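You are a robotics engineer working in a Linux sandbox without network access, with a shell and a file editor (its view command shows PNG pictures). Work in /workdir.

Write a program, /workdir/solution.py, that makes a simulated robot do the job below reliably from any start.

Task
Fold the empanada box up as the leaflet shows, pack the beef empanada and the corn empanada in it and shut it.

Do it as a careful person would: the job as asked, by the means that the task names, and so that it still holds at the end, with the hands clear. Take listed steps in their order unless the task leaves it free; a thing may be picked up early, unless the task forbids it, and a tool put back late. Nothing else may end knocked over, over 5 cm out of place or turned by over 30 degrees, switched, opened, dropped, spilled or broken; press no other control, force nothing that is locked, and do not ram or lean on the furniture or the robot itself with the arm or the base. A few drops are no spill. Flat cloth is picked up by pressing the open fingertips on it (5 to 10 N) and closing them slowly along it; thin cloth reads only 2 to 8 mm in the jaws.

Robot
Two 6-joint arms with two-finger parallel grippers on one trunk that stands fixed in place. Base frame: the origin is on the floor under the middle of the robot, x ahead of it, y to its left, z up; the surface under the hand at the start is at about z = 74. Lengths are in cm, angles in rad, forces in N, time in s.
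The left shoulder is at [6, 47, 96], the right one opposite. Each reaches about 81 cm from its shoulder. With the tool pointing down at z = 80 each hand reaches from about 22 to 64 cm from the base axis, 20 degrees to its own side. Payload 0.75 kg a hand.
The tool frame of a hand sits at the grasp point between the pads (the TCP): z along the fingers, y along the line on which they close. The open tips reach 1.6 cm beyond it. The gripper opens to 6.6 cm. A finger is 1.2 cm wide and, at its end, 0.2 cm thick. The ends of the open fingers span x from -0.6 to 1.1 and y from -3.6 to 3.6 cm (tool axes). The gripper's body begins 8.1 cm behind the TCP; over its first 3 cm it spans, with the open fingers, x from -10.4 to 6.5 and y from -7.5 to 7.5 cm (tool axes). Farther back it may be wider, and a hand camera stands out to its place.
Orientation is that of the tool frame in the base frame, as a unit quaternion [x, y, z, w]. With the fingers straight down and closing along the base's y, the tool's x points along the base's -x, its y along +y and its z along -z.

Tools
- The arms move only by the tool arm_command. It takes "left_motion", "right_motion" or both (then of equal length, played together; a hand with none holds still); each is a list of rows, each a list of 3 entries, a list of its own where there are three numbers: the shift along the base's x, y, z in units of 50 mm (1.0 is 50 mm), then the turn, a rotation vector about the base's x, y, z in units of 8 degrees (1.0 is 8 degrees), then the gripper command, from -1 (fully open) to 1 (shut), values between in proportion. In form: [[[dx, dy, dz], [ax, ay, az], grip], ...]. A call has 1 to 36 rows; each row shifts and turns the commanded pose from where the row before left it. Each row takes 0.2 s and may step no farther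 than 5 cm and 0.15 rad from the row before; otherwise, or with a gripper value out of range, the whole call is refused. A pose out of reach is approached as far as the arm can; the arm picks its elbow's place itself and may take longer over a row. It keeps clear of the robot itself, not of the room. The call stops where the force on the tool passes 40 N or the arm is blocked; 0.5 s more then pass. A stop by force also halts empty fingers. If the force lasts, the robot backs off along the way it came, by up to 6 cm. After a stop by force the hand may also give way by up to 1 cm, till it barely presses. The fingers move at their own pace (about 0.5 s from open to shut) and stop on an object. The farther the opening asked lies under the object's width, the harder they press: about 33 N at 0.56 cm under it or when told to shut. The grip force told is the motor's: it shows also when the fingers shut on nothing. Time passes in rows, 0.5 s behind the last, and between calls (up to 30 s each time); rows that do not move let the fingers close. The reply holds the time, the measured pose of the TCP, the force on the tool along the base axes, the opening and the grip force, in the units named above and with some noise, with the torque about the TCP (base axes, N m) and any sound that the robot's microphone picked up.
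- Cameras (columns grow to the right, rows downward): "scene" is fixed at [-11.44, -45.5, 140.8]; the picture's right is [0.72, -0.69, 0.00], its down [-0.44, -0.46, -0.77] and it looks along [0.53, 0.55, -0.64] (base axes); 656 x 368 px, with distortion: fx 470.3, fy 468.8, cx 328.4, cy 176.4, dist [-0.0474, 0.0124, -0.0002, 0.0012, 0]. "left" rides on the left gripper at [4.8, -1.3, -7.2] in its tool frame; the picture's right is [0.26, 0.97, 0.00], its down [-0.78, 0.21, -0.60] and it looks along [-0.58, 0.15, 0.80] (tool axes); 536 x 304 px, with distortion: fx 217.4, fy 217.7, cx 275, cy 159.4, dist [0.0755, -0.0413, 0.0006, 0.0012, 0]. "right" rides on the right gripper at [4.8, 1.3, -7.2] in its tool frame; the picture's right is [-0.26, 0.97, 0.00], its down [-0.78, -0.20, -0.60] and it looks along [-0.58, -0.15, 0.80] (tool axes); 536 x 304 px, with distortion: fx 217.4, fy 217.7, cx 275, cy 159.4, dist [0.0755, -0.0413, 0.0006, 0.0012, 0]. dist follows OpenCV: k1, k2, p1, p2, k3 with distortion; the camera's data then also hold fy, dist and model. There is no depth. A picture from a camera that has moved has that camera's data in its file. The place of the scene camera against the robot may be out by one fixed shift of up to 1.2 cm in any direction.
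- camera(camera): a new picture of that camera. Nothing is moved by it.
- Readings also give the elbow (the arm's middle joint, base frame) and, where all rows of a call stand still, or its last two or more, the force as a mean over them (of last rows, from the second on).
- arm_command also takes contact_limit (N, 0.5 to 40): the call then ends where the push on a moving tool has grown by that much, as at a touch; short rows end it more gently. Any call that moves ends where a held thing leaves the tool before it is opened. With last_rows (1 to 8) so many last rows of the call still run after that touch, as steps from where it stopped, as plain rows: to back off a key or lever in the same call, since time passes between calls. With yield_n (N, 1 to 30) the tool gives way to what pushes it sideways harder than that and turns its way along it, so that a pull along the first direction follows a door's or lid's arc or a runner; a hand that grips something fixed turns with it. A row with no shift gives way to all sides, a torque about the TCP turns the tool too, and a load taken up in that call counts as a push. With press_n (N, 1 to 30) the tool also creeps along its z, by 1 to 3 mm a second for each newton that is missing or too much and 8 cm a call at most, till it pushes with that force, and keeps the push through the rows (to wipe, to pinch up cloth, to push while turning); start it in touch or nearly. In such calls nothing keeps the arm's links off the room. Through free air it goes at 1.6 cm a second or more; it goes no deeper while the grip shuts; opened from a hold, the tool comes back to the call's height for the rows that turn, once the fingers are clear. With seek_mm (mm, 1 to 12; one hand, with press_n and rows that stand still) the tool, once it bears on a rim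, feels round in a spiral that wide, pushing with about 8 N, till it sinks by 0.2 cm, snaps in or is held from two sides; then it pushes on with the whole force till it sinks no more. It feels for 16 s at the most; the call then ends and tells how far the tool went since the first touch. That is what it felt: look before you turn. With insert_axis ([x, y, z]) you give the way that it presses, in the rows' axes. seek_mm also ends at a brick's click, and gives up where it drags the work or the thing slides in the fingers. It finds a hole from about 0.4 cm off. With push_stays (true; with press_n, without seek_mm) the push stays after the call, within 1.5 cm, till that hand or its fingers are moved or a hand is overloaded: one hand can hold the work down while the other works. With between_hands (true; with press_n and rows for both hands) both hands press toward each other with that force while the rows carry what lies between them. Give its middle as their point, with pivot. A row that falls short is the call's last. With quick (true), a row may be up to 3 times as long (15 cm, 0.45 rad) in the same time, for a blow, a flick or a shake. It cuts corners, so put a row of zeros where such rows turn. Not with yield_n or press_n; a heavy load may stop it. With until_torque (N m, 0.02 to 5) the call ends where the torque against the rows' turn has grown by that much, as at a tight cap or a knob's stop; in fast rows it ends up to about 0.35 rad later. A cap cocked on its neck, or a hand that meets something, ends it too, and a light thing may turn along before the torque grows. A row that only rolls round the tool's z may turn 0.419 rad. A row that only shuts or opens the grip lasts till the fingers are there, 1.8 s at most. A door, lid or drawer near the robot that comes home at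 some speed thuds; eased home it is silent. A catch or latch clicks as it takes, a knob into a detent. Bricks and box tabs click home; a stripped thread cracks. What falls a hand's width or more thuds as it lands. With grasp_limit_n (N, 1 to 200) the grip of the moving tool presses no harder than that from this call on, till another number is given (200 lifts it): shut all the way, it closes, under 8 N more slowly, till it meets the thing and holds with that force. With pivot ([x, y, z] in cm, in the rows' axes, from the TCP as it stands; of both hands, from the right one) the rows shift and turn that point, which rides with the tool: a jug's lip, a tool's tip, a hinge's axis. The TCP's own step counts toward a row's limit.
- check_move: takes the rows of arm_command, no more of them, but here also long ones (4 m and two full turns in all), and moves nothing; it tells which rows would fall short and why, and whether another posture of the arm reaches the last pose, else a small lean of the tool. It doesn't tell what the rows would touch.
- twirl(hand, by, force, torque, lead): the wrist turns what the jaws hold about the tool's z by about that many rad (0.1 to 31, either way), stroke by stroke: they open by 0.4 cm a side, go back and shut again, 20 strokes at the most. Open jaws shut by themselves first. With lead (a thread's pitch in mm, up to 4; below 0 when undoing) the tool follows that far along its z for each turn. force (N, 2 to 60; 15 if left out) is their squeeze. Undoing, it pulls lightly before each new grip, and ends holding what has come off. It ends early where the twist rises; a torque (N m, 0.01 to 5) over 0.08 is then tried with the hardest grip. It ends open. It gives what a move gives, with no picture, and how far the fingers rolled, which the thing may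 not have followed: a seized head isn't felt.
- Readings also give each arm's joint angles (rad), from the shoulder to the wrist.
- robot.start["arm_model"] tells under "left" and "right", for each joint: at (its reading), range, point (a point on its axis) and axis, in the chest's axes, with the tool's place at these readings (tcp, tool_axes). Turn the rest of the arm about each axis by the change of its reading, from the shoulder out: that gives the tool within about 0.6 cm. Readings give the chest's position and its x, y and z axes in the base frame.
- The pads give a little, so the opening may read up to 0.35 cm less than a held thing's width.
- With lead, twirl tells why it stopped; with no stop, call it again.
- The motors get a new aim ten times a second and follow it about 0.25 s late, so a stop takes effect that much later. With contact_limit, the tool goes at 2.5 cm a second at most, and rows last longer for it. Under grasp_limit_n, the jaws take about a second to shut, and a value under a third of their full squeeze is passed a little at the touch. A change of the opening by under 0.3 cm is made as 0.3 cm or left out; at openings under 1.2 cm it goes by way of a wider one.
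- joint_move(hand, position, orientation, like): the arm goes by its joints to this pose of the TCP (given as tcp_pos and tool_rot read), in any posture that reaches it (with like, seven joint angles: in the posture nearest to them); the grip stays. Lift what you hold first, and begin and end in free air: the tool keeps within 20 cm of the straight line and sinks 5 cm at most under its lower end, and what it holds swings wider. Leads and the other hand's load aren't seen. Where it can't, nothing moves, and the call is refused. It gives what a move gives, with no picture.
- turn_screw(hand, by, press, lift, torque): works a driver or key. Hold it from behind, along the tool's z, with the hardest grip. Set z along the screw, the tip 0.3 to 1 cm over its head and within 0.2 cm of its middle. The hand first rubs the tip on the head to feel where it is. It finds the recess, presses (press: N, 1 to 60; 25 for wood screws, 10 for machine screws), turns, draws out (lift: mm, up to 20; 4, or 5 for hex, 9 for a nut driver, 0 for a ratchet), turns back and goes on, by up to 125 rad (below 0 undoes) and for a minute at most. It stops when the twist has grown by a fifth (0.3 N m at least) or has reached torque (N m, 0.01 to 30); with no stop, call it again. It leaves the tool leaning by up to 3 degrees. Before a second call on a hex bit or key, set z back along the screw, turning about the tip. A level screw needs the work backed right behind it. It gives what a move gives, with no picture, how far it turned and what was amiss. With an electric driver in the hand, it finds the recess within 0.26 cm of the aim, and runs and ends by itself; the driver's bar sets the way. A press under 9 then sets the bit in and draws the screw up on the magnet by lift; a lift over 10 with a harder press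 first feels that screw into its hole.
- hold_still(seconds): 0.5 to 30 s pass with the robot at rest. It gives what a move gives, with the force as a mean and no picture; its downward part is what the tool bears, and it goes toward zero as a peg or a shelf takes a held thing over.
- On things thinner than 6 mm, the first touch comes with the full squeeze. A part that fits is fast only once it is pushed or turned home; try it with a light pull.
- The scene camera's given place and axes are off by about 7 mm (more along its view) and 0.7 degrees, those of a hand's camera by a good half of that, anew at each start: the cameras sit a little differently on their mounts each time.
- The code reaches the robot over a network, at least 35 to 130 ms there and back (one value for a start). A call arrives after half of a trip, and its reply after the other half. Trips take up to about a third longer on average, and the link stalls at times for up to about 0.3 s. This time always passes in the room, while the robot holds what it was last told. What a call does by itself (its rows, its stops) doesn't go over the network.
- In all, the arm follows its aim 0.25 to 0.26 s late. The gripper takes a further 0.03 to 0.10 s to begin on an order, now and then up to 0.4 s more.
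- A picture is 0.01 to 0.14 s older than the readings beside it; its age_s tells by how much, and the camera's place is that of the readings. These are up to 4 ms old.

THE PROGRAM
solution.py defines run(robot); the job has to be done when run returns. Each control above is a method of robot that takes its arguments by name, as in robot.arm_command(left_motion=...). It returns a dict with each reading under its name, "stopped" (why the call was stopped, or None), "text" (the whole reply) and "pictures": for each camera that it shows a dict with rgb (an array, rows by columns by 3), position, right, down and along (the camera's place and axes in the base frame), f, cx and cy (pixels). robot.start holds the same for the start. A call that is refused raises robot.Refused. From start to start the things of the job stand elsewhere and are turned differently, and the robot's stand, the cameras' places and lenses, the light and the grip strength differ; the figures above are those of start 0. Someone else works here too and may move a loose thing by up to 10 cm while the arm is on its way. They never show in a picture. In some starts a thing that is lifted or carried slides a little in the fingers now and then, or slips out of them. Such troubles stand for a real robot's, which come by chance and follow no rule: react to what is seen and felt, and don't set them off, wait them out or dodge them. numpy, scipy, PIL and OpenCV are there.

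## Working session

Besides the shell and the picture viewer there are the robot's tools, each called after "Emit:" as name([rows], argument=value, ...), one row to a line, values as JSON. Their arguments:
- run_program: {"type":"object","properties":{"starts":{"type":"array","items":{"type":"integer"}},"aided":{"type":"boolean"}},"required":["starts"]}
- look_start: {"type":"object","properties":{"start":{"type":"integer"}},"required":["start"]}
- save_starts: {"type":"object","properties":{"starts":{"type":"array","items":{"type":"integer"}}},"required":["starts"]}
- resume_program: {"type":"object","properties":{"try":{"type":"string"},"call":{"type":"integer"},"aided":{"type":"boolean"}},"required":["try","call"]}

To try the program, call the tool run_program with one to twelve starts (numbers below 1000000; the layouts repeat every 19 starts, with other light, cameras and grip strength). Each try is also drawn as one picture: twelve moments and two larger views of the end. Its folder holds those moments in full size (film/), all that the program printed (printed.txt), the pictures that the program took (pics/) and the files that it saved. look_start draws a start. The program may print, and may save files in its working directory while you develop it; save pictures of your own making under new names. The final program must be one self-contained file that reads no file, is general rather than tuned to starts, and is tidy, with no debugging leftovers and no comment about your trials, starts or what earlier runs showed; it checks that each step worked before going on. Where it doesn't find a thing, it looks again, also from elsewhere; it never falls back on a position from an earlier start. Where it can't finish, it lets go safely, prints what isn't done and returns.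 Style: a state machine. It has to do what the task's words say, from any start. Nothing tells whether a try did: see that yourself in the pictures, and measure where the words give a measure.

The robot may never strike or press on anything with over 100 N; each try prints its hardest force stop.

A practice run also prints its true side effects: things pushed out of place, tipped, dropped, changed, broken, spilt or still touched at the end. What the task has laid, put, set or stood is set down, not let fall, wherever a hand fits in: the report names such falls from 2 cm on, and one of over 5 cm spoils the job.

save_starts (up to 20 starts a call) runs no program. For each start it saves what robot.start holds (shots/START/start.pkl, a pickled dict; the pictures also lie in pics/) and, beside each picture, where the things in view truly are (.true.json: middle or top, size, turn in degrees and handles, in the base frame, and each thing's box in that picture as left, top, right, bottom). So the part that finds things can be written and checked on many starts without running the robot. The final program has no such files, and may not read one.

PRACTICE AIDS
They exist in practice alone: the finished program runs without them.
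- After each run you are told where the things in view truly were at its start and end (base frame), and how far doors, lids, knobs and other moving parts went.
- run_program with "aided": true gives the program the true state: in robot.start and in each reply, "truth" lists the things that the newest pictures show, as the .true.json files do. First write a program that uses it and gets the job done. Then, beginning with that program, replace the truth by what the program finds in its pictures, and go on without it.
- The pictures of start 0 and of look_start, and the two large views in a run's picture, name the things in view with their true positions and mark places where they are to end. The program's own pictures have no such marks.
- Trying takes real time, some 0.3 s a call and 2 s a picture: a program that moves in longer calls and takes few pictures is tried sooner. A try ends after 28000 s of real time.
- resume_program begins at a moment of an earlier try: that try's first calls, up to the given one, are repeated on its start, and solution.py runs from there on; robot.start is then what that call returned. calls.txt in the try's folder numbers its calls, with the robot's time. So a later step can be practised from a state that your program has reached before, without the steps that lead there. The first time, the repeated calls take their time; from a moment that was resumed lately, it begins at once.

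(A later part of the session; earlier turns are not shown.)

```bash
cd /workdir && W=200 ./lg 066_start11 '== 248 front' | head -150
```

```text
== 248 front t=774 wall=1305 cpu=59
MOVE left grip [8.2, -3.5, 1.8] to [30.4, 12.2],-360 in 23
257 INSPECT err[-0.6, 0.1],0.1  | 30.8,12.8,0  cpu1
JOB LidLift lid 1.00 left (0, 0, 1, 22) hold ([-0.0, -3.7], -18) at [30.2, 12.9],0 cpu4
267 touch_down |l e[-0.24,0.26,0.05] 0.3 F[-1,1,8] | 30.8,12.8,0 
269 lift_edge |l e[-0.52,-0.43,-0.01] 1.7 F[-1,1,-3] |r e[0.01,-0.11,-0.03] 0.4 F[1,0,26] | 30.8,12.8,0 Fl=1.0
270 perform |l e[-0.19,0.2,0.05] 0.2 F[0,1,0] |r e[0.01,-0.11,-0.03] 0.4 F[1,-2,27] | 30.8,12.8,0 
271 perform |l e[-0.24,0.47,-0.03] 0.4 F[-4,3,0] | 30.8,12.8,0 
272 wait 30.8,12.9,0 
273 perform |l e[-0.15,0.13,-0.07] 0.6 F[-0,-1,-3] | 30.8,12.9,0 
283 INSPECT err[-0.7, 0.2],0.1  | 30.8,12.9,0  cpu23
== 283 front t=897 wall=1522 cpu=90
JOB LidLift lid 0.95 left (0, 0, 1, 22) hold ([-0.0, -3.7], -18) at [30.1, 13.1],0 cpu0
293 touch_down |l e[-0.08,0.09,0.03] 0.3 F[-2,5,14] | 30.7,12.7,0 
295 lift_edge |l e[-0.32,0.13,-0.1] 0.5 F[-1,9,-0] |r e[-0.37,-0.06,-0.03] 0.7 F[-0,-9,30] | 30.7,12.7,0 L=22 Fl=3.4
296 perform |l e[-0.14,0.39,-0.05] 0.3 F[-1,4,4] |r e[-0.35,-0.06,-0.04] 0.6 F[-1,-9,30] | 30.7,12.7,0 B=0.6 L=41 Fl=61
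297 perform |l e[-0.2,-0.03,0.13] 0.4 F[-3,3,2] | 30.8,12.7,0 B=0 L=95 Fl=79
298 wait 30.8,12.8,0 L=97 Fl=76
299 perform |l e[-0.11,-0.17,-0.12] 0.4 F[-0,-1,-3] | 30.8,12.8,0 L=35 Fl=44
307 INSPECT err[-0.7, 0.1],0.0  | 30.8,12.8,0  cpu24
== 307 front t=1001 wall=1699 cpu=118
MOVE left grip [8.2, 3.5, 1.8] to [39.1, 16.9],-190 in 20
316 INSPECT err[-0.7, -0.1],-0.6  | 39.5,16.7,171  cpu1
JOB TopCrease top 0.60 left (0, 0, 1, 22) hold ([-2.0, 5.0], 40) at [38.8, 16.6],170 cpu4
327 touch_down |l e[0.14,-0.06,0.01] 0.3 F[5,-1,7] | 39.5,16.4,170 
328 lift_edge |l e[0.31,1.34,0.49] 2.3 F[-2,-8,7] |r e[0.1,0.47,-0.01] 1.8 F[0,12,27] | 39.5,16.4,170 T=20 I=49 L=32
329 take_edge |l e[0.08,0.17,0.09] 0.2 F[-0,0,2] |r e[0.12,0.48,0] 1.8 F[-1,-0,26] | 39.5,16.4,170 F=0.5 T=7 I=22 L=33
330 take_edge |l e[0.08,0.16,0.14] 0.4 F[5,1,2] o0.17/33 | 39.5,16.4,170 F=1.8 T=14 I=40
331 perform |l e[0.1,-0.33,-0.26] 0.4 F[-1,-3,-6] o0.17/33 | 39.5,16.4,170 F=64 T=2.8 I=4.5 B=0.5 S+=75 S-=75 Ef+=81 Ef-=81
332 perform |l e[-0.17,-1.01,0.03] 0.7 F[0,-6,6] o0.21/33 | 39.5,16.4,170 F=59 T=2.3 I=11 B=0 S+=74 Ef+=79 Ef-=79
333 perform |l e[-0.15,-0.26,0.45] 0.4 F[3,-4,6] o0.21/33 | 39.5,16.4,170 F=1.0 T=81 I=45 S-=74 Ef+=72 Ef-=72
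334 wait 39.5,16.4,170 F=0 T=84 I=43
335 perform |l e[0.18,0.12,0] 0.2 F[0,0,-3] o3.01/0 | 39.5,16.4,170 F=10 T=49 I=22
343 INSPECT err[-0.4, 0.3],-0.2 F~18(10) T~67(49) I~8(22) S+~82(74) S-~82(74) | 39.6,16.7,171  cpu7
== 343 front t=1136 wall=1950 cpu=130
JOB FrontRoll front 0.60 left (0, 0, 1, 38) hold ([-2.0, 5.0], 40) at [39.2, 17.0],171 cpu0
354 touch_down |l e[0.18,-0.06,0.05] 0.1 F[7,-1,9] | 39.6,16.4,170 
355 perform |l e[0,0.28,0.35] 0.9 F[1,-4,3] | 39.6,16.4,170 F=90 T=40 I=20 Ef+=102 Ef-=102
356 perform |l e[0.29,0.37,0.42] 0.8 F[3,-4,2] o4.79/0 | 39.6,16.4,171 F=94 T=47 I=32 S+=80 S-=80 Ef+=111 Ef-=111
357 perform |l e[0.23,0.55,0.21] 0.9 F[-2,-2,3] o5.21/2 | 39.6,16.4,171 F=92 T=46 I=22 Ef+=101 Ef-=101
358 perform |l e[0.22,0.33,0.19] 0.4 F[3,-4,1] o4.58/0 | 39.6,16.4,171 T=53 I=38 S+=83 S-=83
359 perform |l e[0.24,0.39,0.15] 0.8 F[-2,-3,2] o4.93/2 | 39.6,16.4,171 F=91 T=51 I=24 Ef+=96 Ef-=96
360 perform |l e[0.24,0.3,0.01] 0.5 F[4,-3,5] o4.58/0 | 39.6,16.4,171 T=58 I=39 S+=84 S-=84 Ef+=97 Ef-=97
361 perform |l e[0.25,0.2,-0.09] 0.5 F[4,-2,7] o4.3/0 | 39.6,16.4,171 T=55 I=58 S+=85 S-=85 Ef+=95 Ef-=95
362 STOP at key 7 stopped in row 8 (left hand): the held thing left the tool 39.6,16.4,171 F=89 T=54 I=82 S+=86 Ef+=92 Ef-=92 Eb-=88
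363 perform |l e[0.08,0.12,-0.08] 0.3 F[-1,-2,6] o2.73/3 | 39.6,16.4,171 F=88 T=66 I=87 S+=87 S-=87 Ef+=90 Ef-=90
364 perform |l e[0.12,0.31,-0.03] 0.3 F[4,-3,4] o3.53/16 | 39.6,16.4,171 F=85 T=53 I=81 Ef+=89 Ef-=89
365 perform |l e[0.13,1.19,-0.17] 0.9 F[-9,9,-8] o3.15/28 | 39.6,16.4,171 F=86 T=33 I=106
366 perform |l e[0.13,1.32,-0.05] 0.9 F[-10,10,-6] o3.33/33 | 39.5,16.5,171 T=29 I=107
367 perform |l e[0.29,0.89,-0.17] 0.8 F[5,-2,1] o2.8/32 | 39.4,16.6,171 t1 F=88 T=22 I=120 B=0.6 S+=88 S-=88 Eb-=87
368 perform |l e[0.31,0.98,-0.38] 0.6 F[-7,7,-6] o2.83/32 | 39.4,16.6,171 T=21 I=121 B=0
369 perform |l e[0.32,1.07,-0.46] 0.8 F[-8,9,-12] o2.9/33 | 39.4,16.6,171 
370 perform |l e[0.36,0.95,-0.08] 0.8 F[7,-2,5] o2.97/32 | 39.4,16.6,171 z0.1 t1 T=32 I=109 B=0.9 S+=86 S-=86 Eb-=86
371 perform |l e[0.37,0.96,-0.38] 0.6 F[-6,8,-8] o2.83/33 | 39.4,16.6,171 F=89 T=18 I=124 B=0
372 perform |l e[0.37,1.03,-0.48] 0.7 F[-7,8,-9] o2.87/33 | 39.4,16.6,171 I=125 S+=87 S-=87
373 perform |l e[0.37,0.93,-0.02] 1.0 F[8,-2,2] o2.9/33 | 39.4,16.6,171 z0.1 t1 T=30 I=112 B=1.3 S+=86 S-=86 Ef+=90 Ef-=90
374 perform |l e[0.37,0.91,-0.39] 0.6 F[-8,7,-9] o2.76/32 | 39.3,16.6,171 F=90 T=18 I=125 B=0
375 perform |l e[0.38,0.8,-0.48] 1.8 F[-6,7,-7] o2.76/31 | 39.2,16.8,169 T=13 I=130 L=30 S+=87 Ef+=89 Ef-=89
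376 perform |l e[0.41,0.42,-0.27] 0.4 F[7,-4,2] o2.13/32 | 39.2,16.8,169 T=33 I=124 S-=87 Ef+=90 Ef-=90
377 perform |l e[0.32,0.83,-0.44] 0.9 F[-8,8,-3] o3.11/6 | 39.2,16.8,169 F=87 T=37 I=105 Ef+=89 Ef-=89
378 perform |l e[0.29,0.02,-0.17] 0.2 F[1,-0,-2] | 39.2,16.8,169 F=51 T=35 I=70 S+=81 S-=81 Ef+=80 Ef-=80
390 INSPECT err[-0.6, 0.1],-0.6 F~46(50) T~69(35) I~42(70) Ef+~72(80) Ef-~72(80) | 39.3,17.0,170  cpu8
== 390 front t=1248 wall=2185 cpu=140
JOB FrontRoll front 0.64 left (0, 0, 1, 38) hold ([-2.0, 5.0], 40) at [38.7, 17.1],169 cpu0
400 touch_down |l e[0.2,0.09,0.02] 0.4 F[7,-0,8] | 39.3,16.9,170 
401 perform |l e[0.36,0.19,0.15] 0.9 F[4,-5,1] | 39.3,16.9,170 F=90 T=31 I=67 S+=80 S-=80 Ef+=92 Ef-=92
402 perform |l e[0.25,0.15,-0.01] 0.6 F[0,-3,-1] o4.87/1 | 39.3,16.9,170 F=87 T=30 I=66 S+=81 S-=81 Ef+=89 Ef-=89
403 perform |l e[0.22,0.31,0.09] 0.7 F[-2,-3,1] o5.21/2 | 39.3,16.9,170 F=89 Ef+=92 Ef-=92
404 perform |l e[0.27,0.11,-0.04] 0.5 F[3,-4,-1] o4.65/1 | 39.3,16.9,170 F=87 T=34 I=68 Ef+=90 Ef-=90
405 perform |l e[0.19,0.23,-0.01] 0.6 F[-1,-4,2] o5.04/2 | 39.3,16.9,170 F=88 T=33 Ef+=91 Ef-=91
406 perform |l e[0.26,0.13,-0.15] 0.6 F[4,-3,4] o4.72/1 | 39.3,16.9,170 F=86 I=74 Ef+=89 Ef-=89
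407 perform |l e[0.19,0.12,-0.15] 0.6 F[4,-2,6] o4.44/0 | 39.3,16.9,170 F=88 T=31 I=86 S+=82 S-=82
408 STOP at key 14 stopped in row 15 (left hand): the held thing left the tool 39.3,16.9,170 F=89 T=49 I=106 L=30 S+=87 S-=87
409 perform |l e[-0.04,0.13,-0.19] 0.5 F[1,-2,4] o2.83/2 | 39.3,16.8,170 F=88 T=50 I=103
410 perform |l e[0.01,0.12,-0.05] 0.5 F[5,-3,4] o3.11/2 | 39.3,16.8,170 T=48 I=98
411 perform |l e[0.04,0.75,-0.36] 0.3 F[-9,6,-3] o2.06/33 | 39.3,16.8,170 F=90 T=35 I=124 Ef+=90 Ef-=90
412 perform |l e[0.03,0.77,-0.43] 0.3 F[-10,6,-4] o2.06/33 | 39.3,16.8,170 T=34 I=125
413 perform |l e[0.03,0.71,-0.09] 0.8 F[5,-1,1] o2.1/33 | 39.3,16.8,170 z0.1 t1 I=124 B=0.9
414 perform |l e[0.06,0.7,-0.35] 0.4 F[-9,6,-3] o2.03/33 | 39.3,16.8,170 T=33 I=126 B=0
415 perform |l e[0.08,0.73,-0.42] 0.3 F[-8,6,-6] o1.99/33 | 39.3,16.8,170 I=127
416 perform |l e[0.08,0.66,-0.12] 0.7 F[4,-2,1] o2.06/33 | 39.3,16.8,170 z0.1 t1 T=32 I=126 B=0.8 S+=88 S-=88
417 perform |l e[0.1,0.7,-0.36] 0.4 F[-8,6,-5] o1.99/33 | 39.2,16.8,170 I=128 B=0
418 perform |l e[0.11,0.69,-0.44] 0.3 F[-8,6,-3] o1.96/33 | 39.2,16.8,170 I=129
419 perform |l e[0.08,0.65,-0.07] 0.9 F[4,-0,0] o2.03/33 | 39.2,16.9,170 z0.1 t1 T=31 I=128 B=1.0
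420 perform |l e[0.12,0.67,-0.36] 0.3 F[-7,5,-3] o1.96/33 | 39.2,16.9,170 I=129 B=0
421 perform |l e[0.13,0.67,-0.43] 0.3 F[-8,7,-3] o1.93/33 | 39.2,16.9,170 I=130
422 perform |l e[0.11,0.61,-0.15] 0.8 F[4,-1,2] o1.99/33 | 39.2,16.9,170 t1 I=129 B=0.7 S+=89 S-=89
423 STOP at key 1 stopped in row 2 (right hand): the force on the tool passed its limit at 40 N 39.2,16.9,170 F=87 T=45 I=107 B=0 Ef+=89 Ef-=89
423 perform |l e[0,-0,-0] 0.0 F[1,0,-1] o3.01/0 | 39.2,16.9,170  stopped in row 2 (right hand): the force on the tool passed its limit at 40 N TROUBLE stopped in row 2 (right hand): the force on the t
!! front: Trouble stopped in row 2 (right hand): the force on the tool passed its limit at 40 N @ front do run perform play play play
== 431 front t=1345 wall=2374 cpu=141
434 INSPECT err[-0.6, 0.1],-0.3 F~46(51) T~64(37) I~32(74) Ef+~72(81) Ef-~72(81) | 39.1,16.5,170  cpu3
JOB FrontRoll front 0.55 left (0, 0, 1, 38) hold ([0.0, 5.0], 31) at [38.5, 16.6],170 cpu0
444 touch_down |l e[-0.05,-0.02,0.03] 0.4 F[4,-0,6] | 39.0,16.3,170 
445 perform |l e[0.34,0.25,0.05] 1.0 F[3,-6,2] | 39.0,16.3,170 F=91 T=33 I=70 S+=81 S-=81 Ef+=94 Ef-=94
446 perform |l e[0.27,0.13,-0.08] 0.4 F[1,-4,-0] o4.87/1 | 39.0,16.3,170 F=87 Ef+=90 Ef-=90
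447 perform |l e[0.27,0.35,-0.04] 1.0 F[-2,-3,1] o5.21/2 | 39.0,16.3,170 F=90 Ef+=93 Ef-=93
448 perform |l e[0.31,0.03,-0.16] 0.5 F[2,-3,-1] o4.69/1 | 39.0,16.3,170 F=86 T=34 Ef+=89 Ef-=89
449 perform |l e[0.32,0.3,-0.1] 1.0 F[-1,-4,0] o5.04/2 | 39.0,16.3,170 F=89 T=35 Ef+=92 Ef-=92
450 perform |l e[0.26,-0.03,-0.21] 0.6 F[5,-3,2] o4.51/1 | 39.0,16.3,170 F=86 T=36 I=73 S+=82 S-=82 Ef+=89 Ef-=89
451 perform |l e[0.26,-0.01,-0.29] 0.7 F[4,-3,5] o4.2/0 | 39.0,16.3,170 F=88 T=34 I=86
452 STOP at key 8 stopped in row 9 (left hand): the held thing left the tool 39.0,16.4,170 T=37 I=101 S+=85 S-=84
453 STOP at key 2 stopped in row 4 (left hand): the held thing left the tool 39.0,16.3,170 T=42 I=102 S-=85
454 perform |l e[0.23,0.07,-0.39] 0.5 F[-2,-1,4] o2.76/3 | 39.0,16.3,170 F=89 T=46 I=106 S+=86 S-=86
455 perform |l e[0.22,0.16,-0.12] 0.3 F[4,-4,2] o3.33/2 | 39.0,16.3,170 F=87 T=39 I=100
456 perform |l e[0.23,1.04,-0.36] 0.9 F[-10,9,-10] o2.8/28 | 39.0,16.3,170 F=89 T=21 I=123 S+=87 S-=87
457 perform |l e[0.25,1.05,-0.46] 1.1 F[-9,9,-11] o2.8/28 | 38.9,16.3,170 F=90 T=15 I=129 Ef+=90 Ef-=90
458 perform |l e[0.29,0.62,-0.22] 0.5 F[4,-1,0] o2.1/33 | 38.9,16.3,170 T=33 I=125
459 perform |l e[0.29,0.67,-0.34] 0.9 F[-7,6,-8] o2.03/33 | 38.9,16.3,170 T=32 I=127
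460 perform |l e[0.3,0.68,-0.42] 1.0 F[-7,6,-8] o1.99/33 | 38.9,16.3,170 I=128 S+=88 S-=88
461 perform |l e[0.29,0.62,-0.16] 0.8 F[7,-3,3] o2.06/33 | 38.9,16.3,170 t1 I=126 B=0.5
462 perform |l e[0.29,0.67,-0.34] 0.9 F[-6,6,-6] o1.99/32 | 38.9,16.3,170 T=31 I=128 B=0
463 perform |l e[0.31,0.68,-0.44] 1.1 F[-6,7,-5] o1.96/33 | 38.9,16.3,170 I=129
464 perform |l e[0.28,0.66,-0.19] 1.0 F[7,-3,3] o2.03/33 | 38.9,16.3,170 I=128
465 perform |l e[0.27,0.67,-0.34] 0.9 F[-7,6,-7] o1.96/33 | 38.9,16.3,170 T=30 I=130
466 perform |l e[0.29,0.71,-0.4] 1.0 F[-6,7,-8] o1.93/33 | 38.9,16.3,170 I=131
467 perform |l e[0.29,0.66,-0.24] 0.9 F[7,-2,4] o2.03/34 | 38.9,16.3,170 I=129 S+=89 S-=89
468 perform |l e[0.29,0.39,-0.71] 0.9 F[-8,6,-10] o3.08/1 | 38.9,16.3,170 F=89 T=29 I=126 L=37 Ef+=89 Ef-=89
469 perform |l e[0.06,-0.01,-0.34] 0.4 F[0,-1,-3] | 38.9,16.3,170 F=51 T=32 I=72 S+=81 S-=81 Ef+=80 Ef-=80
481 INSPECT err[-0.6, 0.1],-0.3 F~46(50) T~63(32) I~47(72) Ef+~72(80) Ef-~72(80) | 39.0,16.3,170  cpu6
== 481 front t=1458 wall=2585 cpu=152
JOB FrontRoll front 0.59 left (0, 0, 1, 38) hold ([0.0, 5.0], 31) at [38.4, 16.4],170 cpu0
491 touch_down |l e[0.15,0.02,0.03] 0.5 F[5,-2,8] | 38.8,16.0,170 
492 perform |l e[0.32,0.25,0.21] 1.2 F[4,-5,3] | 38.8,16.0,170 F=91 T=30 I=68 S+=80 S-=80 Ef+=94 Ef-=94
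493 perform |l e[0.28,0.16,-0.03] 0.6 F[1,-3,-2] o4.87/1 | 38.8,15.9,170 F=87 Ef+=89 Ef-=89
494 perform |l e[0.29,0.34,0.06] 0.8 F[-2,-3,1] o5.21/2 | 38.8,15.9,170 F=88 Ef+=91 Ef-=91
495 perform |l e[0.35,0.1,-0.03] 0.6 F[1,-3,-1] o4.69/0 | 38.8,15.9,170 F=86 T=33 I=70 Ef+=89 Ef-=89
496 perform |l e[0.32,0.27,0.02] 0.9 F[-1,-4,1] o5.04/2 | 38.8,15.9,170 F=88 I=69 S+=81 S-=81 Ef+=90 Ef-=90
497 perform |l e[0.3,0.17,-0.12] 0.5 F[5,-2,2] o4.72/0 | 38.8,15.9,170 F=86 T=32 I=75 Ef+=89 Ef-=89
498 perform |l e[0.31,0.08,-0.12] 0.7 F[3,-2,5] o4.44/0 | 38.8,15.9,170 F=88 T=30 I=87 S+=82 S-=82
499 perform |l e[0.16,0.29,0.56] 0.6 F[3,-2,16] o2.9/7 | 38.8,15.8,170 F=90 T=37 I=108 S+=85 S-=85 Ef+=90 Ef-=90
500 perform |l e[0.05,0.24,0.11] 0.6 F[3,-4,4] o3.33/2 | 38.8,15.8,170 F=88 T=43 I=98 S+=86 S-=86 Ef+=89 Ef-=89
501 perform |l e[0.28,0.89,-0.35] 0.9 F[-9,10,-12] o2.42/29 | 38.7,15.9,170 F=90 T=29 I=123 Ef+=90 Ef-=90
502 perform |l e[0.32,0.78,-0.42] 0.8 F[-10,8,-12] o2.13/33 | 38.7,15.9,171 T=34 I=125 S+=87 S-=87
503 perform |l e[0.32,0.74,0.12] 0.9 F[7,-2,1] o2.17/33 | 38.7,15.9,171 z0.2 t2 I=123 B=1.8
504 perform |l e[0.35,0.7,-0.36] 0.7 F[-8,8,-10] o2.06/30 | 38.7,15.9,171 T=33 I=126 B=0
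505 perform |l e[0.36,0.71,-0.43] 0.8 F[-7,7,-13] o2.06/29 | 38.7,16.0,171 T=32 I=127
506 perform |l e[0.33,0.66,-0.01] 0.9 F[7,-2,2] o2.1/32 | 38.7,16.0,171 z0.1 t1 T=33 I=125 B=1.2
507 perform |l e[0.33,0.68,-0.35] 0.7 F[-8,7,-9] o2.03/28 | 38.7,16.0,171 T=32 I=127 B=0
508 perform |l e[0.34,0.7,-0.46] 0.7 F[-7,7,-10] o1.99/28 | 38.7,16.0,171 I=128 S+=88 S-=88
509 perform |l e[0.3,0.64,-0.01] 1.0 F[6,-1,1] o2.06/30 | 38.7,16.0,171 z0.1 t1 I=126 B=1.3
510 perform |l e[0.31,0.68,-0.34] 0.7 F[-6,6,-9] o1.99/28 | 38.7,16.0,171 T=31 I=128 B=0
511 perform |l e[0.32,0.69,-0.43] 0.8 F[-6,8,-13] o1.99/27 | 38.7,16.0,171 I=129
512 perform |l e[0.31,0.63,-0.09] 0.8 F[7,-3,2] o2.03/29 | 38.7,16.0,171 z0.1 t1 I=127 B=0.9
513 perform |l e[0.26,0.96,-0.37] 0.9 F[-8,10,-12] o2.76/24 | 38.7,16.0,171 F=88 T=24 I=122 B=0 Ef+=89 Ef-=89
514 perform |l e[0.05,-0.14,-0] 0.2 F[0,-1,-4] | 38.7,15.9,171 F=51 T=31 I=73 S+=81 S-=81 Ef+=80 Ef-=80
522 INSPECT err[-0.6, 0.2],-0.4 F~46(50) T~68(31) I~41(73) Ef+~72(80) Ef-~72(80) | 39.1,16.2,171  cpu6
== 522 front t=1559 wall=2785 cpu=159
JOB FrontRoll front 0.59 left (0, 0, 1, 38) hold ([0.0, 5.0], 31) at [38.5, 16.4],171 cpu0
532 touch_down |l e[0.16,-0.04,0.01] 0.5 F[8,-2,11] | 38.9,16.1,171 
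```

```bash
cd /workdir && sed -n '20,125p' runs/066_start4/log.txt | grep -v ' fit ' | cut -c1-200; cat runs/066_start4/printed.txt
```

```text
== 31 sides t=93 wall=113 cpu=12
JOB SideStart back ear- 1.00 right (0, 0, -1, 26, 14) hold ([-3.3, 2.1], 40) at [28.8, 23.8],155 cpu0
34 CHECK_BOX err[-0.2, 0.1],0.1  | 29.1,23.6,155  cpu0
35 take_hold |l e[0.13,0.02,0] 0.3 F[6,-3,12] | 29.1,23.6,155 
36 take_hold |l e[0.13,0.01,-0.02] 0.2 F[1,0,21] | 29.1,23.6,155 
37 take_hold |l e[0.11,0,-0.03] 0.3 F[-0,-3,30] | 29.1,23.6,155 
39 CHECK_BOX err[-0.3, 0.1],0.4  | 29.1,23.6,155  cpu0
40 touch_down |r e[0.04,0.06,-0.16] 0.2 F[-0,4,6] | 29.1,23.6,155 
41 lift_edge |r e[-0.03,-0.47,0.32] 1.7 F[-0,13,9] |l e[0.11,-0.08,-0.06] 0.6 F[1,-4,29] | 29.1,23.7,156 Eb-=47
42 take_edge |r e[0.16,-0.21,0.13] 0.5 F[0,-2,2] |l e[0.11,-0.07,-0.05] 0.6 F[-1,-2,28] | 29.1,23.7,156 Eb-=20
43 take_edge |r e[-0.16,-0.08,0.03] 0.4 F[-0,7,1] o0.2/26 | 29.1,23.7,156 Eb-=56
44 perform |r e[0.11,-0.11,0.21] 1.6 F[-5,6,-1] o0.2/26 | 29.1,23.7,156 S-=19 Eb-=58
45 perform |r e[0.07,0.21,-0.21] 0.3 F[1,-4,7] | 29.1,23.7,156 S-=3.1 Eb-=0
46 wait 29.1,23.7,156 S-=0.6
47 perform |r e[-0.06,-0.04,0.23] 0.4 F[0,-0,-2] | 29.1,23.7,156 S-=8 Eb-=9
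49 run |l e[0.07,0.15,0.11] 0.6 F[-4,-0,-3] | 29.1,23.7,156 
52 INSPECT err[-0.2, 0.1],-0.4  | 29.1,23.7,156  cpu1
== 52 sides t=161 wall=240 cpu=17
MOVE left press [-0.0, 5.0, 0.3] to [42.4, 17.8],156 in 10
54 CHECK_BOX err[-0.2, 0.1],-0.3  | 29.1,23.7,156  cpu0
55 move_box |l e[0.67,-0.25,-0.1] 1.0 F[2,-2,27] | 29.1,23.7,156 
56 move_box |l e[-0.99,-0.15,-0.14] 1.1 F[-8,4,19] | 41.2,17.2,152 Eb-=10
57 move_box |l e[0.1,-0.01,-0.04] 0.3 F[1,-0,-3] | 41.2,17.2,152 
60 INSPECT err[-0.2, 0.2],0.6  | 41.2,17.2,152  cpu1
MOVE left press [-0.0, 5.0, 0.3] to [36.5, 9.4],153 in 5
62 CHECK_BOX err[-0.1, 0.2],0.3  | 41.2,17.2,152  cpu0
63 move_box |l e[0.4,0.08,-0.13] 0.5 F[5,1,25] | 41.2,17.2,152 
64 move_box |l e[0.74,0.69,-0.14] 0.8 F[-0,7,15] | 38.9,11.4,148 S-=9
65 move_box |l e[0.21,0.33,0.09] 0.3 F[1,-1,-3] | 38.7,11.4,148 
68 INSPECT err[-0.3, 0.2],-0.0  | 38.7,11.4,148  cpu1
JOB SideStart front ear+ 0.53 left (0, 0, 1, 14, 0) hold ([3.3, -0.8], 40) at [38.4, 11.6],148 cpu4
71 CHECK_BOX err[-0.2, 0.1],-0.4  | 38.7,11.4,148  cpu0
72 take_hold |r e[0.12,0.2,-0.16] 0.7 F[0,9,9] | 38.8,11.4,148 
73 take_hold |r e[0.07,0.48,-0.22] 2.1 F[2,-9,21] | 38.7,11.2,148 
74 take_hold |r e[0.06,0.49,-0.23] 2.2 F[-1,-7,23] | 38.7,11.2,148 
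76 CHECK_BOX err[-0.1, 0.1],-0.4  | 38.7,11.2,148  cpu0
77 touch_down |l e[0.23,0.15,-0.05] 0.5 F[1,-2,9] | 38.7,11.2,148 
78 lift_edge |l e[0.33,0.39,0.28] 0.8 F[3,-8,5] |r e[0.07,0.49,-0.23] 2.0 F[-3,2,27] | 38.7,11.2,148 Ef+=48
79 take_edge |l e[0.26,0.12,-0.03] 0.5 F[1,-0,2] |r e[0.08,0.49,-0.23] 2.0 F[-1,3,25] | 38.7,11.2,148 Ef+=21
80 take_edge |l e[0.12,-0.01,0.2] 0.2 F[-5,-2,-0] o0.2/26 | 38.7,11.2,148 Ef+=58
81 perform |l e[0.04,-0.05,0.25] 0.6 F[0,-1,-2] o0.2/25 | 38.7,11.2,148 S+=16 Ef+=57
82 perform |l e[0.4,0.49,-0.15] 1.0 F[6,2,10] | 38.7,11.2,148 S+=0 Ef+=0
83 wait 38.7,11.2,148 
84 perform |l e[0.09,0.03,0.12] 0.1 F[1,0,-3] | 38.7,11.2,148 S+=7 Ef+=9
86 run |r e[0.01,0.14,0.19] 0.6 F[1,-8,-3] | 38.8,11.5,148 
90 INSPECT err[-0.2, 0.2],-0.1  | 38.8,11.5,148  cpu1
== 90 sides t=263 wall=428 cpu=24
JOB Fold side+ 0.65 left (5.7, 30, -1, 22) hold ([-3.3, 5.0], -18) at [38.6, 11.7],148 cpu0
93 CHECK_BOX err[-0.2, 0.1],-0.1  | 38.8,11.5,148  cpu0
94 take_hold |r e[0.39,0.14,-0.15] 0.6 F[2,5,8] | 38.8,11.6,148 
95 take_hold |r e[0.44,0.32,-0.24] 1.2 F[-1,-13,18] | 38.7,11.4,148 
96 take_hold |r e[0.44,0.18,-0.25] 0.8 F[-1,9,27] | 38.8,11.5,148 Ef+=10
98 CHECK_BOX err[-0.1, 0.2],-0.3  | 38.8,11.6,148  cpu0
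99 touch_down |l e[0.34,0.05,-0.05] 0.2 F[2,1,7] | 38.8,11.6,148 
100 perform |l e[-0.07,0.07,-0.18] 0.6 F[8,-2,2] | 39.2,11.6,146 I=0.8 S+=128 Ef+=0.5
101 wait 39.4,11.7,146 S+=129 Ef+=0
102 perform |l e[0.05,0.18,0.07] 0.2 F[1,0,-3] | 39.4,11.7,146 S+=76 Ef+=10
104 run |r e[0.05,-0.08,0.32] 0.2 F[0,0,-3] | 39.4,11.6,146 
108 INSPECT err[-0.2, 0.1],-0.1  | 39.4,11.6,146  cpu2
== 108 sides t=328 wall=540 cpu=27
!! sides: OutOfReach the hands cannot get at the side- @ sides do choose choose
109 let_go |l e[-0.19,0.03,-0.04] 0.2 F[-0,-1,-4] | 39.4,11.6,146 
== 110 sides t=338 wall=551 cpu=29
113 INSPECT err[-0.3, 0.1],-0.0  | 39.4,11.6,146  cpu1
!! sides: OutOfReach the hands cannot get at the side- @ sides do choose choose
114 let_go |l e[-0.07,0.05,-0.02] 0.2 F[-1,-1,-3] | 39.4,11.6,146 
== 115 sides t=350 wall=567 cpu=32
118 INSPECT err[-0.3, 0.0],-0.0  | 39.4,11.6,146  cpu1
!! sides: OutOfReach the hands cannot get at the side- @ sides do choose choose
119 let_go |l e[-0.06,0.06,-0.16] 0.2 F[0,-0,-2] | 39.4,11.6,146 
== 120 sides t=361 wall=582 cpu=36
123 INSPECT err[-0.3, 0.1],-0.0  | 39.4,11.6,146  cpu1
!! sides: OutOfReach the hands cannot get at the side- @ sides do choose choose
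124 let_go |l e[-0.06,0.07,-0.1] 0.3 F[-0,0,-3] | 39.4,11.6,146 
== 125 sides t=372 wall=598 cpu=39
END sides t=372 wall=598 cpu=39
sides: the hands cannot get at the side-
sides: the hands cannot get at the side-
sides: the hands cannot get at the side-
sides: the hands cannot get at the side-
```

```bash
cd /workdir && grep -n '^==\|^JOB\|^MOVE\|^!!' runs/066_start13/log.txt | cut -c1-150; grep -v ' fit ' runs/066_start13/log.txt | sed -n '/JOB SideStart back ear+/,$p' | head -24 | cut -c1-190; grep -n '^==\|^JOB\|^MOVE\|^!!' runs/066_start17/log.txt | tail -14 | cut -c1-150; grep -h 'touch_down' runs/066_*/log.txt | awk '{print $4,$6}' | tr '\n' ' '
```

```text
1:== 0 survey t=0 wall=0 cpu=1
21:== 31 sides t=88 wall=103 cpu=13
22:MOVE left press [-0.0, 5.0, 0.3] to [31.9, 32.6],174 in 7
31:MOVE left press [-0.0, 5.0, 0.3] to [31.7, 32.8],179 in 2
40:JOB SideStart back ear- 0.71 left (0, 0, 1, 14, 28) hold ([-0.0, 25.3], 40) at [31.6, 32.6],180 cpu5
61:== 71 sides t=192 wall=278 cpu=22
62:JOB Fold side- 0.60 left (5.7, 0, 1, 22) hold ([3.3, 16.6], 40) at [31.0, 32.9],182 cpu0
79:== 90 sides t=261 wall=400 cpu=26
80:MOVE left grip [-8.2, -3.5, 1.8] to [43.3, 18.8],161 in 10
89:JOB SideStart back ear+ 0.82 right (0, 0, -1, 26, 14) hold ([3.3, 2.1], 40) at [43.3, 18.8],161 cpu6
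117:!! sides: Trouble the edge did not come up @ sides do run perform take_edge
120:== 129 sides t=374 wall=598 cpu=34
124:JOB SideStart back ear+ 0.79 right (0, -25, -1, 26, 14) hold ([3.3, -0.8], -18) at [43.6, 18.8],162 cpu0
152:!! sides: Trouble the edge did not come up @ sides do run perform take_edge
155:== 163 sides t=474 wall=769 cpu=37
159:JOB SideStart back ear+ 1.00 right (0, 25, -1, 26, 14) hold ([3.3, 2.1], 40) at [43.7, 18.7],162 cpu0
187:!! sides: Trouble the edge did not come up @ sides do run perform take_edge
190:== 197 sides t=577 wall=929 cpu=40
194:JOB SideStart back ear+ 0.72 right (0, 0, -1, 26, 14) hold ([-0.0, -0.8], 5) at [43.8, 18.7],162 cpu0
223:!! sides: Trouble the edge did not come up @ sides do run perform take_edge
226:== 232 sides t=675 wall=1097 cpu=44
JOB SideStart back ear+ 0.82 right (0, 0, -1, 26, 14) hold ([3.3, 2.1], 40) at [43.3, 18.8],161 cpu6
100 CHECK_BOX err[-0.2, -0.2],-0.1 S-~86(81) | 43.5,19.1,161  cpu0
101 take_hold |l e[-0.15,0.1,0.03] 0.1 F[7,-1,9] | 43.5,19.1,161 
102 take_hold |l e[-0.15,0.1,0] 0.2 F[-8,0,19] | 43.5,19.1,161 
103 take_hold |l e[-0.22,0.08,-0.04] 0.6 F[6,-1,33] | 43.5,19.1,161 
105 CHECK_BOX err[-0.3, -0.4],0.0 S-~86(81) | 43.5,19.0,161  cpu0
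106 touch_down |r e[0.15,0.26,-0.11] 0.5 F[-0,7,6] | 43.5,19.0,161 
107 lift_edge |r e[0.24,-0.6,0.17] 1.7 F[1,10,1] |l e[-0.3,0.11,-0.04] 0.9 F[13,-4,34] | 43.5,19.0,161 
108 take_edge |r e[0.19,-0.05,0.18] 0.6 F[1,-2,2] |l e[-0.32,0.1,-0.05] 1.0 F[11,-2,34] | 43.6,19.0,161 
109 take_edge |r e[0.32,0.03,0.04] 0.5 F[0,6,2] | 43.6,19.0,161 
110 take_edge |r e[-0.12,0.01,0.11] 0.4 F[0,1,-3] | 43.6,19.0,161 
111 touch_down |r e[-0.07,0.27,-0.13] 0.3 F[1,7,4] | 43.6,19.0,161 
112 lift_edge |r e[0.19,-0.62,0.22] 1.8 F[1,10,1] |l e[-0.4,0.12,-0.04] 1.2 F[5,-3,33] | 43.6,19.0,161 
113 take_edge |r e[0.18,0.02,0.27] 0.4 F[1,-1,1] |l e[-0.43,0.1,-0.05] 1.2 F[7,1,34] | 43.7,19.0,161 
114 take_edge |r e[0.14,0.09,0.02] 0.2 F[-1,7,2] | 43.7,19.0,161 
115 take_edge |r e[-0.07,0.08,0.16] 0.6 F[0,-1,-2] | 43.7,19.0,161 
116 touch_down |r e[0.03,0.09,-0.11] 0.4 F[1,0,6] | 43.7,19.0,161 
117 lift_edge |r e[0.27,-0.58,0.16] 2.0 F[1,10,0] |l e[-0.51,0.11,-0.02] 1.5 F[12,-4,34] | 43.7,19.0,161 
118 take_edge |r e[0.15,-0.02,0.25] 0.5 F[0,-1,2] |l e[-0.53,0.11,-0.02] 1.5 F[11,-1,33] | 43.7,19.0,161 
119 take_edge |r e[0.28,0.11,0.09] 0.5 F[-0,7,2] | 43.8,19.0,161 
120 take_edge |r e[-0.03,0.06,0.21] 0.5 F[2,1,-2] | 43.8,19.0,161 
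121 touch_down |r e[0.2,0.24,-0.11] 0.4 F[0,2,4] | 43.8,19.0,161 
122 lift_edge |r e[0.32,-0.58,0.3] 1.6 F[1,9,2] |l e[-0.59,0.12,-0.04] 1.5 F[8,-3,31] | 43.8,19.0,161 
123 take_edge |r e[0.23,-0.02,0.28] 0.6 F[0,-1,2] |l e[-0.6,0.1,-0.04] 1.5 F[5,1,31] | 43.8,19.0,161 
307:== 308 front t=918 wall=1591 cpu=74
308:== 308 lid t=918 wall=1591 cpu=74
309:JOB LidLift lid 1.00 right (0, 0, -1, 22) hold ([-0.0, -0.8], -18) at [31.6, 21.8],177 cpu0
336:== 332 lid t=1008 wall=1759 cpu=101
337:JOB LidLift lid 1.00 right (0, 0, -1, 22) hold ([-0.0, -0.8], -18) at [31.3, 22.1],177 cpu0
364:== 355 lid t=1106 wall=1942 cpu=128
365:JOB LidLift lid 1.00 right (0, 0, -1, 22) hold ([-0.0, -0.8], -18) at [31.2, 22.0],177 cpu0
392:== 379 lid t=1208 wall=2130 cpu=155
393:JOB LidLift lid 1.00 right (0, 0, -1, 22) hold ([-0.0, -0.8], -18) at [31.1, 21.9],177 cpu0
421:== 405 lid t=1312 wall=2314 cpu=181
422:JOB LidLift lid 1.00 right (0, 0, -1, 22) hold ([-0.0, -0.8], -18) at [31.1, 22.0],177 cpu0
449:== 429 lid t=1415 wall=2479 cpu=206
450:JOB LidLift lid 1.00 right (0, 0, -1, 22) hold ([-0.0, -0.8], -18) at [31.1, 22.0],177 cpu0
451:!! lid: GiveUp the lid does not come right @ lid do
e[0.25,-0.13,-0.11] F[6,-2,5] e[0.19,-0.04,-0.14] F[4,-2,6] e[0.17,-0.03,-0.05] F[0,1,7] e[0.08,-0.3,0.01] F[5,-7,8] e[-0.24,0.26,0.05] F[-1,1,8] e[-0.08,0.09,0.03] F[-2,5,14] e[0.14,-0.06,0.01] F[5,-1,7] e[0.18,-0.06,0.05] F[7,-1,9] e[0.2,0.09,0.02] F[7,-0,8] e[-0.05,-0.02,0.03] F[4,-0,6] e[0.15,0.02,0.03] F[5,-2,8] e[0.16,-0.04,0.01] F[8,-2,11] e[0.08,-0.1,0.03] F[7,-2,12] e[-0.22,0.06,-0.05] F[1,1,5] e[0.14,-0,-0.03] F[-0,-2,6] e[0.15,0.26,-0.11] F[-0,7,6] e[-0.07,0.27,-0.13] F[1,7,4] e[0.03,0.09,-0.11] F[1,0,6] e[0.2,0.24,-0.11] F[0,2,4] e[0.29,0.32,-0.05] F[1,7,7] e[0.04,0.16,0.2] F[0,9,8] e[-0.03,-0.03,0.19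] F[0,6,4] e[0.07,0.14,0.21] F[1,7,6] e[0.07,0.33,-0.07] F[-0,1,8] e[-0.09,0.3,-0.07] F[2,10,6] e[-0.02,0.2,-0.05] F[1,7,6] e[-0.01,0.16,-0.07] F[2,10,6] e[0.18,0.22,-0.01] F[0,2,9] e[-0.02,-0.04,-0.01] F[1,5,6] e[-0.14,0.07,-0.02] F[2,8,6] e[-0.23,-0.03,0.01] F[2,8,6] e[0.2,-0.06,-0.06] F[1,-0,12] e[0.12,0.05,-0.07] F[3,-5,8] e[0.08,0.21,-0.23] F[2,4,5] e[0.04,-0.05,0.07] F[6,-6,11] e[0.18,-0.04,0.02] F[2,-3,10] e[0.05,0.03,0.04] F[4,-2,8] e[0.2,0.17,-0.13] F[4,6,8] e[-0.19,-0.16,-0.06] F[-3,-2,7] e[-0.19,-0.24,0.02] F[-3,-4,6] e[0.31,-0.09,-0.08] F[2,-2,2] e[0.12,0.13,-0.03] F[3,-1,8] e[0.1,0.09,-0.02] F[0,-2,7] e[-0,0.12,-0.01] F[6,-4,15] e[0.23,0.31,-0.34] F[0,-1,3] e[0.21,0.28,-0.28] F[-1,-1,3] e[0.26,0.26,-0.29] F[-1,-1,3] e[0.32,0.12,-0.25] F[-0,-0,2] e[0.22,0.03,-0.24] F[-1,-1,2] e[0.08,0.21,-0.11] F[-3,-0,4] e[-0.1,0.09,-0.12] F[-5,-4,5] e[0.13,-0.03,-0.15] F[1,4,9] e[-0.03,-0.21,-0] F[4,-6,7] e[0.05,-0.16,-0.01] F[2,-4,14] e[-0.01,0.03,0.03] F[6,-2,9] e[0,0.1,-0.01] F[2,5,6] e[-0,-0.19,0.17] F[-1,-7,10] e[-0.26,-0,-0.14] F[-0,2,14] e[-0.11,0.17,-0.05] F[0,0,8] e[0.21,-0.02,-0.06] F[8,1,6] e[-0.26,-0.28,-0.09] F[-5,-5,9] e[0.2,-0.12,-0.09] F[1,-4,15] e[0.1,-0.04,-0.05] F[5,-3,8] e[0.04,0.06,-0.16] F[-0,4,6] e[0.23,0.15,-0.05] F[1,-2,9] e[0.34,0.05,-0.05] F[2,1,7] e[0.03,-0.01,-0.24] F[1,-1,4] e[0.15,0.07,-0.19] F[3,1,6] e[-0.02,0.13,-0.05] F[0,3,5] e[0.06,-0.02,-0.16] F[2,-1,5] e[-0.08,-0.13,-0.08] F[2,-5,16] e[0.2,0.02,-0.08] F[4,-0,7] e[0.42,-0.05,-0.14] F[1,2,6] 
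```

```bash
cd /workdir && cat src/h_move.py && sed -n 1,140p src/a_geom.py
```

```text
# ---------------------------------------------------------------- moving the box about

CENTROID = vec([[0, 6.4, 0]])
TRUNK_RADIUS, DRAG_FORCE, REGRIP = 17.0, 20.0, 40.0


class Handle:
    """A way to take the box along: pressing on a flat panel, or gripping a standing side."""

    def __init__(self, hand, point, R, pivot, pressed, cost):
        self.hand, self.point, self.R, self.pivot, self.pressed, self.cost = hand, point, R, pivot, pressed, cost

    def clear_of(self, standing):
        balls = hand_balls(self.point + np.outer((0, 5), UP) - self.R @ self.pivot, self.R, OPEN)[:, BODY]
        return (cKDTree(standing).query(balls)[0] - RADII[BODY]).min() > 1

    def box_pose(self, arm):
        """Where the box is while this arm has it by this handle."""
        axes = arm.pose()[1] @ self.R.T
        yaw = np.arctan2(axes[1, 0], axes[0, 0])
        return *(arm.point(self.pivot) - turn_z(yaw) @ self.point)[:2], yaw

    def usable(self, rig, poses):
        """At which box poses the arm reaches this handle and keeps clear of the room."""
        p = placed(poses, (self.point - self.R @ self.pivot)[None])[:, 0]
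        R = turn_z(poses[:, 2]) @ self.R
        good = joint_margin(rig.belief.joints(self.hand, p, R, sag=False)) > 0.07
        balls = hand_balls(p[good], R[good], OPEN if self.pressed else 3.0)
        good[good] = ((rig.room.clearance(balls) - RADII).min(1) > 1.2) & (rig.room.inside_table(p[good]) > 4)
        return good


def handles(angles):
    found = []
    for name in ('side+', 'side-'):
        if abs(deg(angles[INDEX[name]]) - 90) < 40:
            found += [Handle(hand, vec(HINGE[INDEX[name], 0], y, 1.8), tool_axes(leaning(EY, lean), side * EX), TIP,
                             False, abs(lean) / 3 + (hand == 'right') * 3)
                      for hand in SIGN for y in (3.5, -3.5) for lean in (0, 25, -25) for side in (1, -1)]
    standing = standing_points(angles)
    if found:
        return [handle for handle in found if handle.clear_of(standing)]
    holds = holds_on(lying_flat(angles, ('floor', 'back', 'lid', 'front', 'side+', 'side-')), standing)
    return [Handle('left', hold.spot, hold.R, hold.pivot, True, hold.lean / 3 + norm(hold.spot - CENTROID) / 2)
            for hold in holds[::7] if 0 < hold.lean < 30]


class Chart:
    """A grid of box poses round the present one, and which of them are free."""

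    def __init__(self, rig, turning):
        self.rig, here = rig, rig.belief.pose
        poses = pose_grid(here, (30, 40, 3.7 * turning), (1.5, 2.0, rad(10)))
        poses = poses[np.abs(poses[:, 0, 0, 0] - 40) < 19][:, np.abs(poses[0, :, 0, 1] - 16) < 31]
        self.shape, self.poses = poses.shape[:3], poses.reshape(-1, 3)
        self.start = norm(self.poses - here, axis=1).argmin()
        card = card_points(rig.belief.angles)[0][:len(EDGE_POINT[::2]):3]
        points = placed(self.poses, card)
        self.room = np.min([rig.room.flat_clearance(points[:, card[:, 2] < 4]).min(1),
                            rig.room.clearance(points[:, card[:, 2] > 3]).min(1, initial=99),
                            norm(points[..., :2], axis=-1).min(1) - TRUNK_RADIUS,
                            rig.room.inside_table(placed(self.poses, CENTROID))[:, 0] - 4], 0)
        self.free = self.room > min(1.2, self.room[self.start] - 0.1)
        index = np.arange(len(self.poses)).reshape(self.shape)
        links = [(index[tuple(slice(max(0, -k), n - max(0, k)) for k, n in zip(step, self.shape))].ravel(),
                  index[tuple(slice(max(0, k), n - max(0, -k)) for k, n in zip(step, self.shape))].ravel())
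                 for step in np.argwhere(np.ones((3, 3, 3)))[:13] - 1]
        self.a, self.b = np.concatenate(links, 1)
        self.length = (norm((self.poses[self.a] - self.poses[self.b]) * [1, 1, 12], axis=1)
                       * (1 + 0.5 * np.clip(4 - self.room[self.a], 0, 4)))

    def search(self, ways):
        """How far it is to each pose by these handles, changing between them as needed.

        The graph has one layer of poses with the box let go, and one for each handle.
        """
        count, edges = len(self.poses), []
        for layer, handle in enumerate(ways, 1):
            usable = self.free.copy()
            usable[usable] = handle.usable(self.rig, self.poses[usable])
            both, places = usable[self.a] & usable[self.b], np.flatnonzero(usable)
            edges += [(self.a[both] + layer * count, self.b[both] + layer * count, self.length[both]),
                      (places, places + layer * count, np.full(len(places), (handle.cost + REGRIP) / 2))]
        a, b, length = (np.concatenate(part) for part in zip(*edges))
        graph = coo_matrix((length, (a, b)), ((len(ways) + 1) * count,) * 2)
        costs, self.parents = dijkstra(graph, directed=False, indices=self.start, return_predecessors=True)
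        return costs[:count]

    def first_leg(self, goal):
        """The number of the first handle on the way to a pose, and the poses along which it takes the box."""
        nodes = [goal]
        while nodes[0] != self.start:
            nodes.insert(0, self.parents[nodes[0]])
        layers, places = np.divmod(nodes[1:], len(self.poses))
        return layers[0] - 1, self.poses[places[:(layers == 0).argmax()]]


def plan_move(rig, suits, least, home):
    """A handle and a route toward a pose that `suits` (a scoring function) better than `least`; None if there is none."""
    ways = [handle for handle in sorted(handles(rig.belief.angles), key=lambda handle: handle.cost)
            if not handle.pressed or handle.usable(rig, rig.belief.pose[None])[0]][:48]
    if not ways:
        return None
    chart = Chart(rig, not ways[0].pressed)
    away = chart.poses - home
    price = (chart.search(ways) / 500 + norm(away[:, :2], axis=1) / 100 + np.abs(wrap(away[:, 2])) / 5
             + np.clip(3 - chart.room, 0, 3) / 10)
    price[chart.start] = np.inf
    best, value = None, -np.inf
    for k in np.argsort(price)[:np.isfinite(price).sum()]:
        if 1 - price[k] <= value:
            break
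        score = suits(chart.poses[k], max(least, value + price[k]))
        if score > least and score - price[k] > value:
            best, value = k, score - price[k]
    if best is None:
        return None
    way, route = chart.first_leg(best)
    return ways[way], route


def move_box(rig, handle, route):
    arm, high = rig.arms[handle.hand], 3.5 if handle.pressed else 5.5
    park(rig, rig.arms[OTHER[handle.hand]])
    rig.approach(arm, handle.point + high * UP, handle.R, handle.pivot, OPEN)
    check_box(rig, arm)
    if handle.pressed:
        rig.play(rig.path(arm).to(handle.point + 0.6 * UP).to(handle.point, push=-DRAG_FORCE * UP, rows=3))
    else:
        rig.play(rig.path(arm).to(handle.point + 4 * UP, gap=4.0).to(handle.point, step=1.2).to(gap=0, rows=3))
        if not arm.holds_card():
            raise Trouble('the side is not in the fingers')
    route = route + np.linspace(1, 0, len(route))[:, None] * (rig.belief.pose - route[0])
    for _ in range(2):
        route[1:-1] = (route[:-2] + 2 * route[1:-1] + route[2:]) / 4
    path = Path(arm)
    for before, pose in zip(route, route[1:]):
        origin, axes = on_table(pose)
        push = handle.pressed * DRAG_FORCE * (0.22 * unit((pose - before) * [1, 1, 0]) - UP)
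        path.to(origin + axes @ handle.point, axes @ handle.R, push=push, step=1.4)
    path.to(push=-0.7 * handle.pressed * DRAG_FORCE * UP, rows=3)
    try:
        rig.play(path, holding=not handle.pressed)
    finally:
        rig.belief.expect_box(*handle.box_pose(arm), 1.0, 0.05)
    path = rig.path(arm) if handle.pressed else rig.path(arm).to(gap=3.0, rows=3)
    rig.play(path.by(high * UP, push=ZERO, rows=3).to(gap=OPEN))
import copy
import re
from collections import Counter, defaultdict

import cv2
import numpy as np
from scipy.sparse import coo_matrix
from scipy.sparse.csgraph import dijkstra
from scipy.spatial import cKDTree
from scipy.spatial.distance import cdist
from scipy.spatial.transform import Rotation

# ---------------------------------------------------------------- geometry (cm, rad, N)

TABLE = 74.0
rad, deg, norm = np.radians, np.degrees, np.linalg.norm


def vec(*values):
    return np.array(values[0] if len(values) == 1 else values, float)


EX, EY, UP = np.eye(3)
ZERO = np.zeros(3)


def turn(rotvec):
    return Rotation.from_rotvec(rotvec).as_matrix()


def rotvec(matrix):
    return Rotation.from_matrix(matrix).as_rotvec()


def turn_z(angle):
    return turn(np.multiply.outer(angle, UP))


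def turn_y(angle):
    return turn(np.multiply.outer(angle, EY))


def wrap(angle):
    return (angle + np.pi) % (2 * np.pi) - np.pi


def unit(v):
    return v / (norm(v, axis=-1, keepdims=True) + 1e-12)


def apply(matrices, vectors):
    return np.einsum('...ij,...j->...i', matrices, vectors)


def tool_axes(along, closing):
    """Tool orientation with the fingers along `along`, closing as near to `closing` as can be."""
    z = unit(vec(along))
    y = unit(closing - z * np.dot(closing, z))
    return np.column_stack([np.cross(y, z), y, z])


def leaning(toward, degrees):
    """Direction of fingers that point down and, by so many degrees, toward a level direction."""
    return np.sin(rad(degrees)) * unit(vec(toward)) - np.cos(rad(degrees)) * UP


# ---------------------------------------------------------------- the arms

SIGN = {'left': -1.0, 'right': 1.0}
UPPER_ARM, FOREARM, HAND_LENGTH, ELBOW_BEND = 30.586, 30.0, 19.98, 0.1962
JOINT_LOW = vec(-3.0, -1.75, 0.1, -2.9, 0.2, -2.98)
JOINT_HIGH = vec(3.0, 1.19, 3.0, 2.9, 2.15, 2.98)
JOINT_SPARE = vec(0.1, 0.03, 0.05, 0.2, 0.1, 0.14)
JOINT_STIFFNESS = vec(50, 265, 227, 78, 37, 10.4)
OPEN = 6.6
TIP = vec(0.35, 0, 1.78)


def finger(side, gap=OPEN):
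    """The end of one finger's inner face in the tool frame."""
    return TIP + side * gap / 2 * EY


def shoulder(hand):
    return vec(6.01, -47 * SIGN[hand], 96.0)


def linkage(hand, q):
    """Tool position and orientation, and a point and the direction of each joint's axis."""
    s, base = SIGN[hand], shoulder(hand)
    waist = turn_z(s * q[0])
    elbow = base + waist @ turn_y(q[1] + ELBOW_BEND)[:, 2] * UPPER_ARM
    forearm = waist @ turn_y(q[1] + q[2])
    wrist = elbow + forearm[:, 2] * FOREARM
    rolled = forearm @ turn_z(s * q[3])
    tool = rolled @ turn_y(q[4]) @ turn_z(s * q[5])
    points = vec(base, base, elbow, wrist, wrist, wrist)
    axes = vec(s * UP, waist[:, 1], waist[:, 1], s * forearm[:, 2], rolled[:, 1], s * tool[:, 2])
    return wrist + tool[:, 2] * HAND_LENGTH, tool, points, axes


def inverse(hand, p, R):
    """Joint angles for tool poses (any number of them); NaN where the wrist is out of reach."""
    s = SIGN[hand]
    w = p - R[..., 2] * HAND_LENGTH - shoulder(hand)
    heading, level = np.arctan2(w[..., 1], w[..., 0]), np.hypot(w[..., 0], w[..., 1])
    span, slope = np.hypot(level, w[..., 2]), np.arctan2(level, w[..., 2])
    with np.errstate(invalid='ignore'):
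        upper = slope - np.arccos((UPPER_ARM**2 + span**2 - FOREARM**2) / (2 * UPPER_ARM * span))
        fore = slope + np.arccos((FOREARM**2 + span**2 - UPPER_ARM**2) / (2 * FOREARM * span))
    c, n = np.cos(heading)[..., None], np.sin(heading)[..., None]
    outward, across = c * R[..., 0, :] + n * R[..., 1, :], c * R[..., 1, :] - n * R[..., 0, :]
    c, n = np.cos(fore)[..., None], np.sin(fore)[..., None]
    normal, along = c * outward - n * R[..., 2, :], n * outward + c * R[..., 2, :]
    return np.stack([s * heading, upper - ELBOW_BEND, fore - upper + ELBOW_BEND,
                     s * np.arctan2(across[..., 2], normal[..., 2]),
                     np.arccos(np.clip(along[..., 2], -1, 1)),
                     s * np.arctan2(along[..., 1], -along[..., 0])], -1)


def joint_margin(q, spare=0.0):
    return np.nan_to_num(np.minimum(q - JOINT_LOW, JOINT_HIGH - q) + spare, nan=-1).min(-1)


def gravity_torques(hand, q):
    _, tool, points, axes = linkage(hand, q)
    base, elbow, wrist = points[0], points[2], points[3]
    masses = ((0.79, base + 0.7 * (elbow - base), 2), (0.73, elbow + 0.6 * (wrist - elbow), 3),
              (0.85, wrist + 7.5 * tool[:, 2], 6))
    torques = np.zeros(6)
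    for mass, centre, n in masses:
        torques[:n] += mass * 0.0981 * (np.cross(centre - points[:n], -UP) * axes[:n]).sum(1)
    return torques


# ---------------------------------------------------------------- the box
# Box frame: origin on the table under the floor's middle, y from the front wall to the lid.
# Panels that come in pairs end in '+' or '-', by the sign of their x.

HALF = 0.15
```

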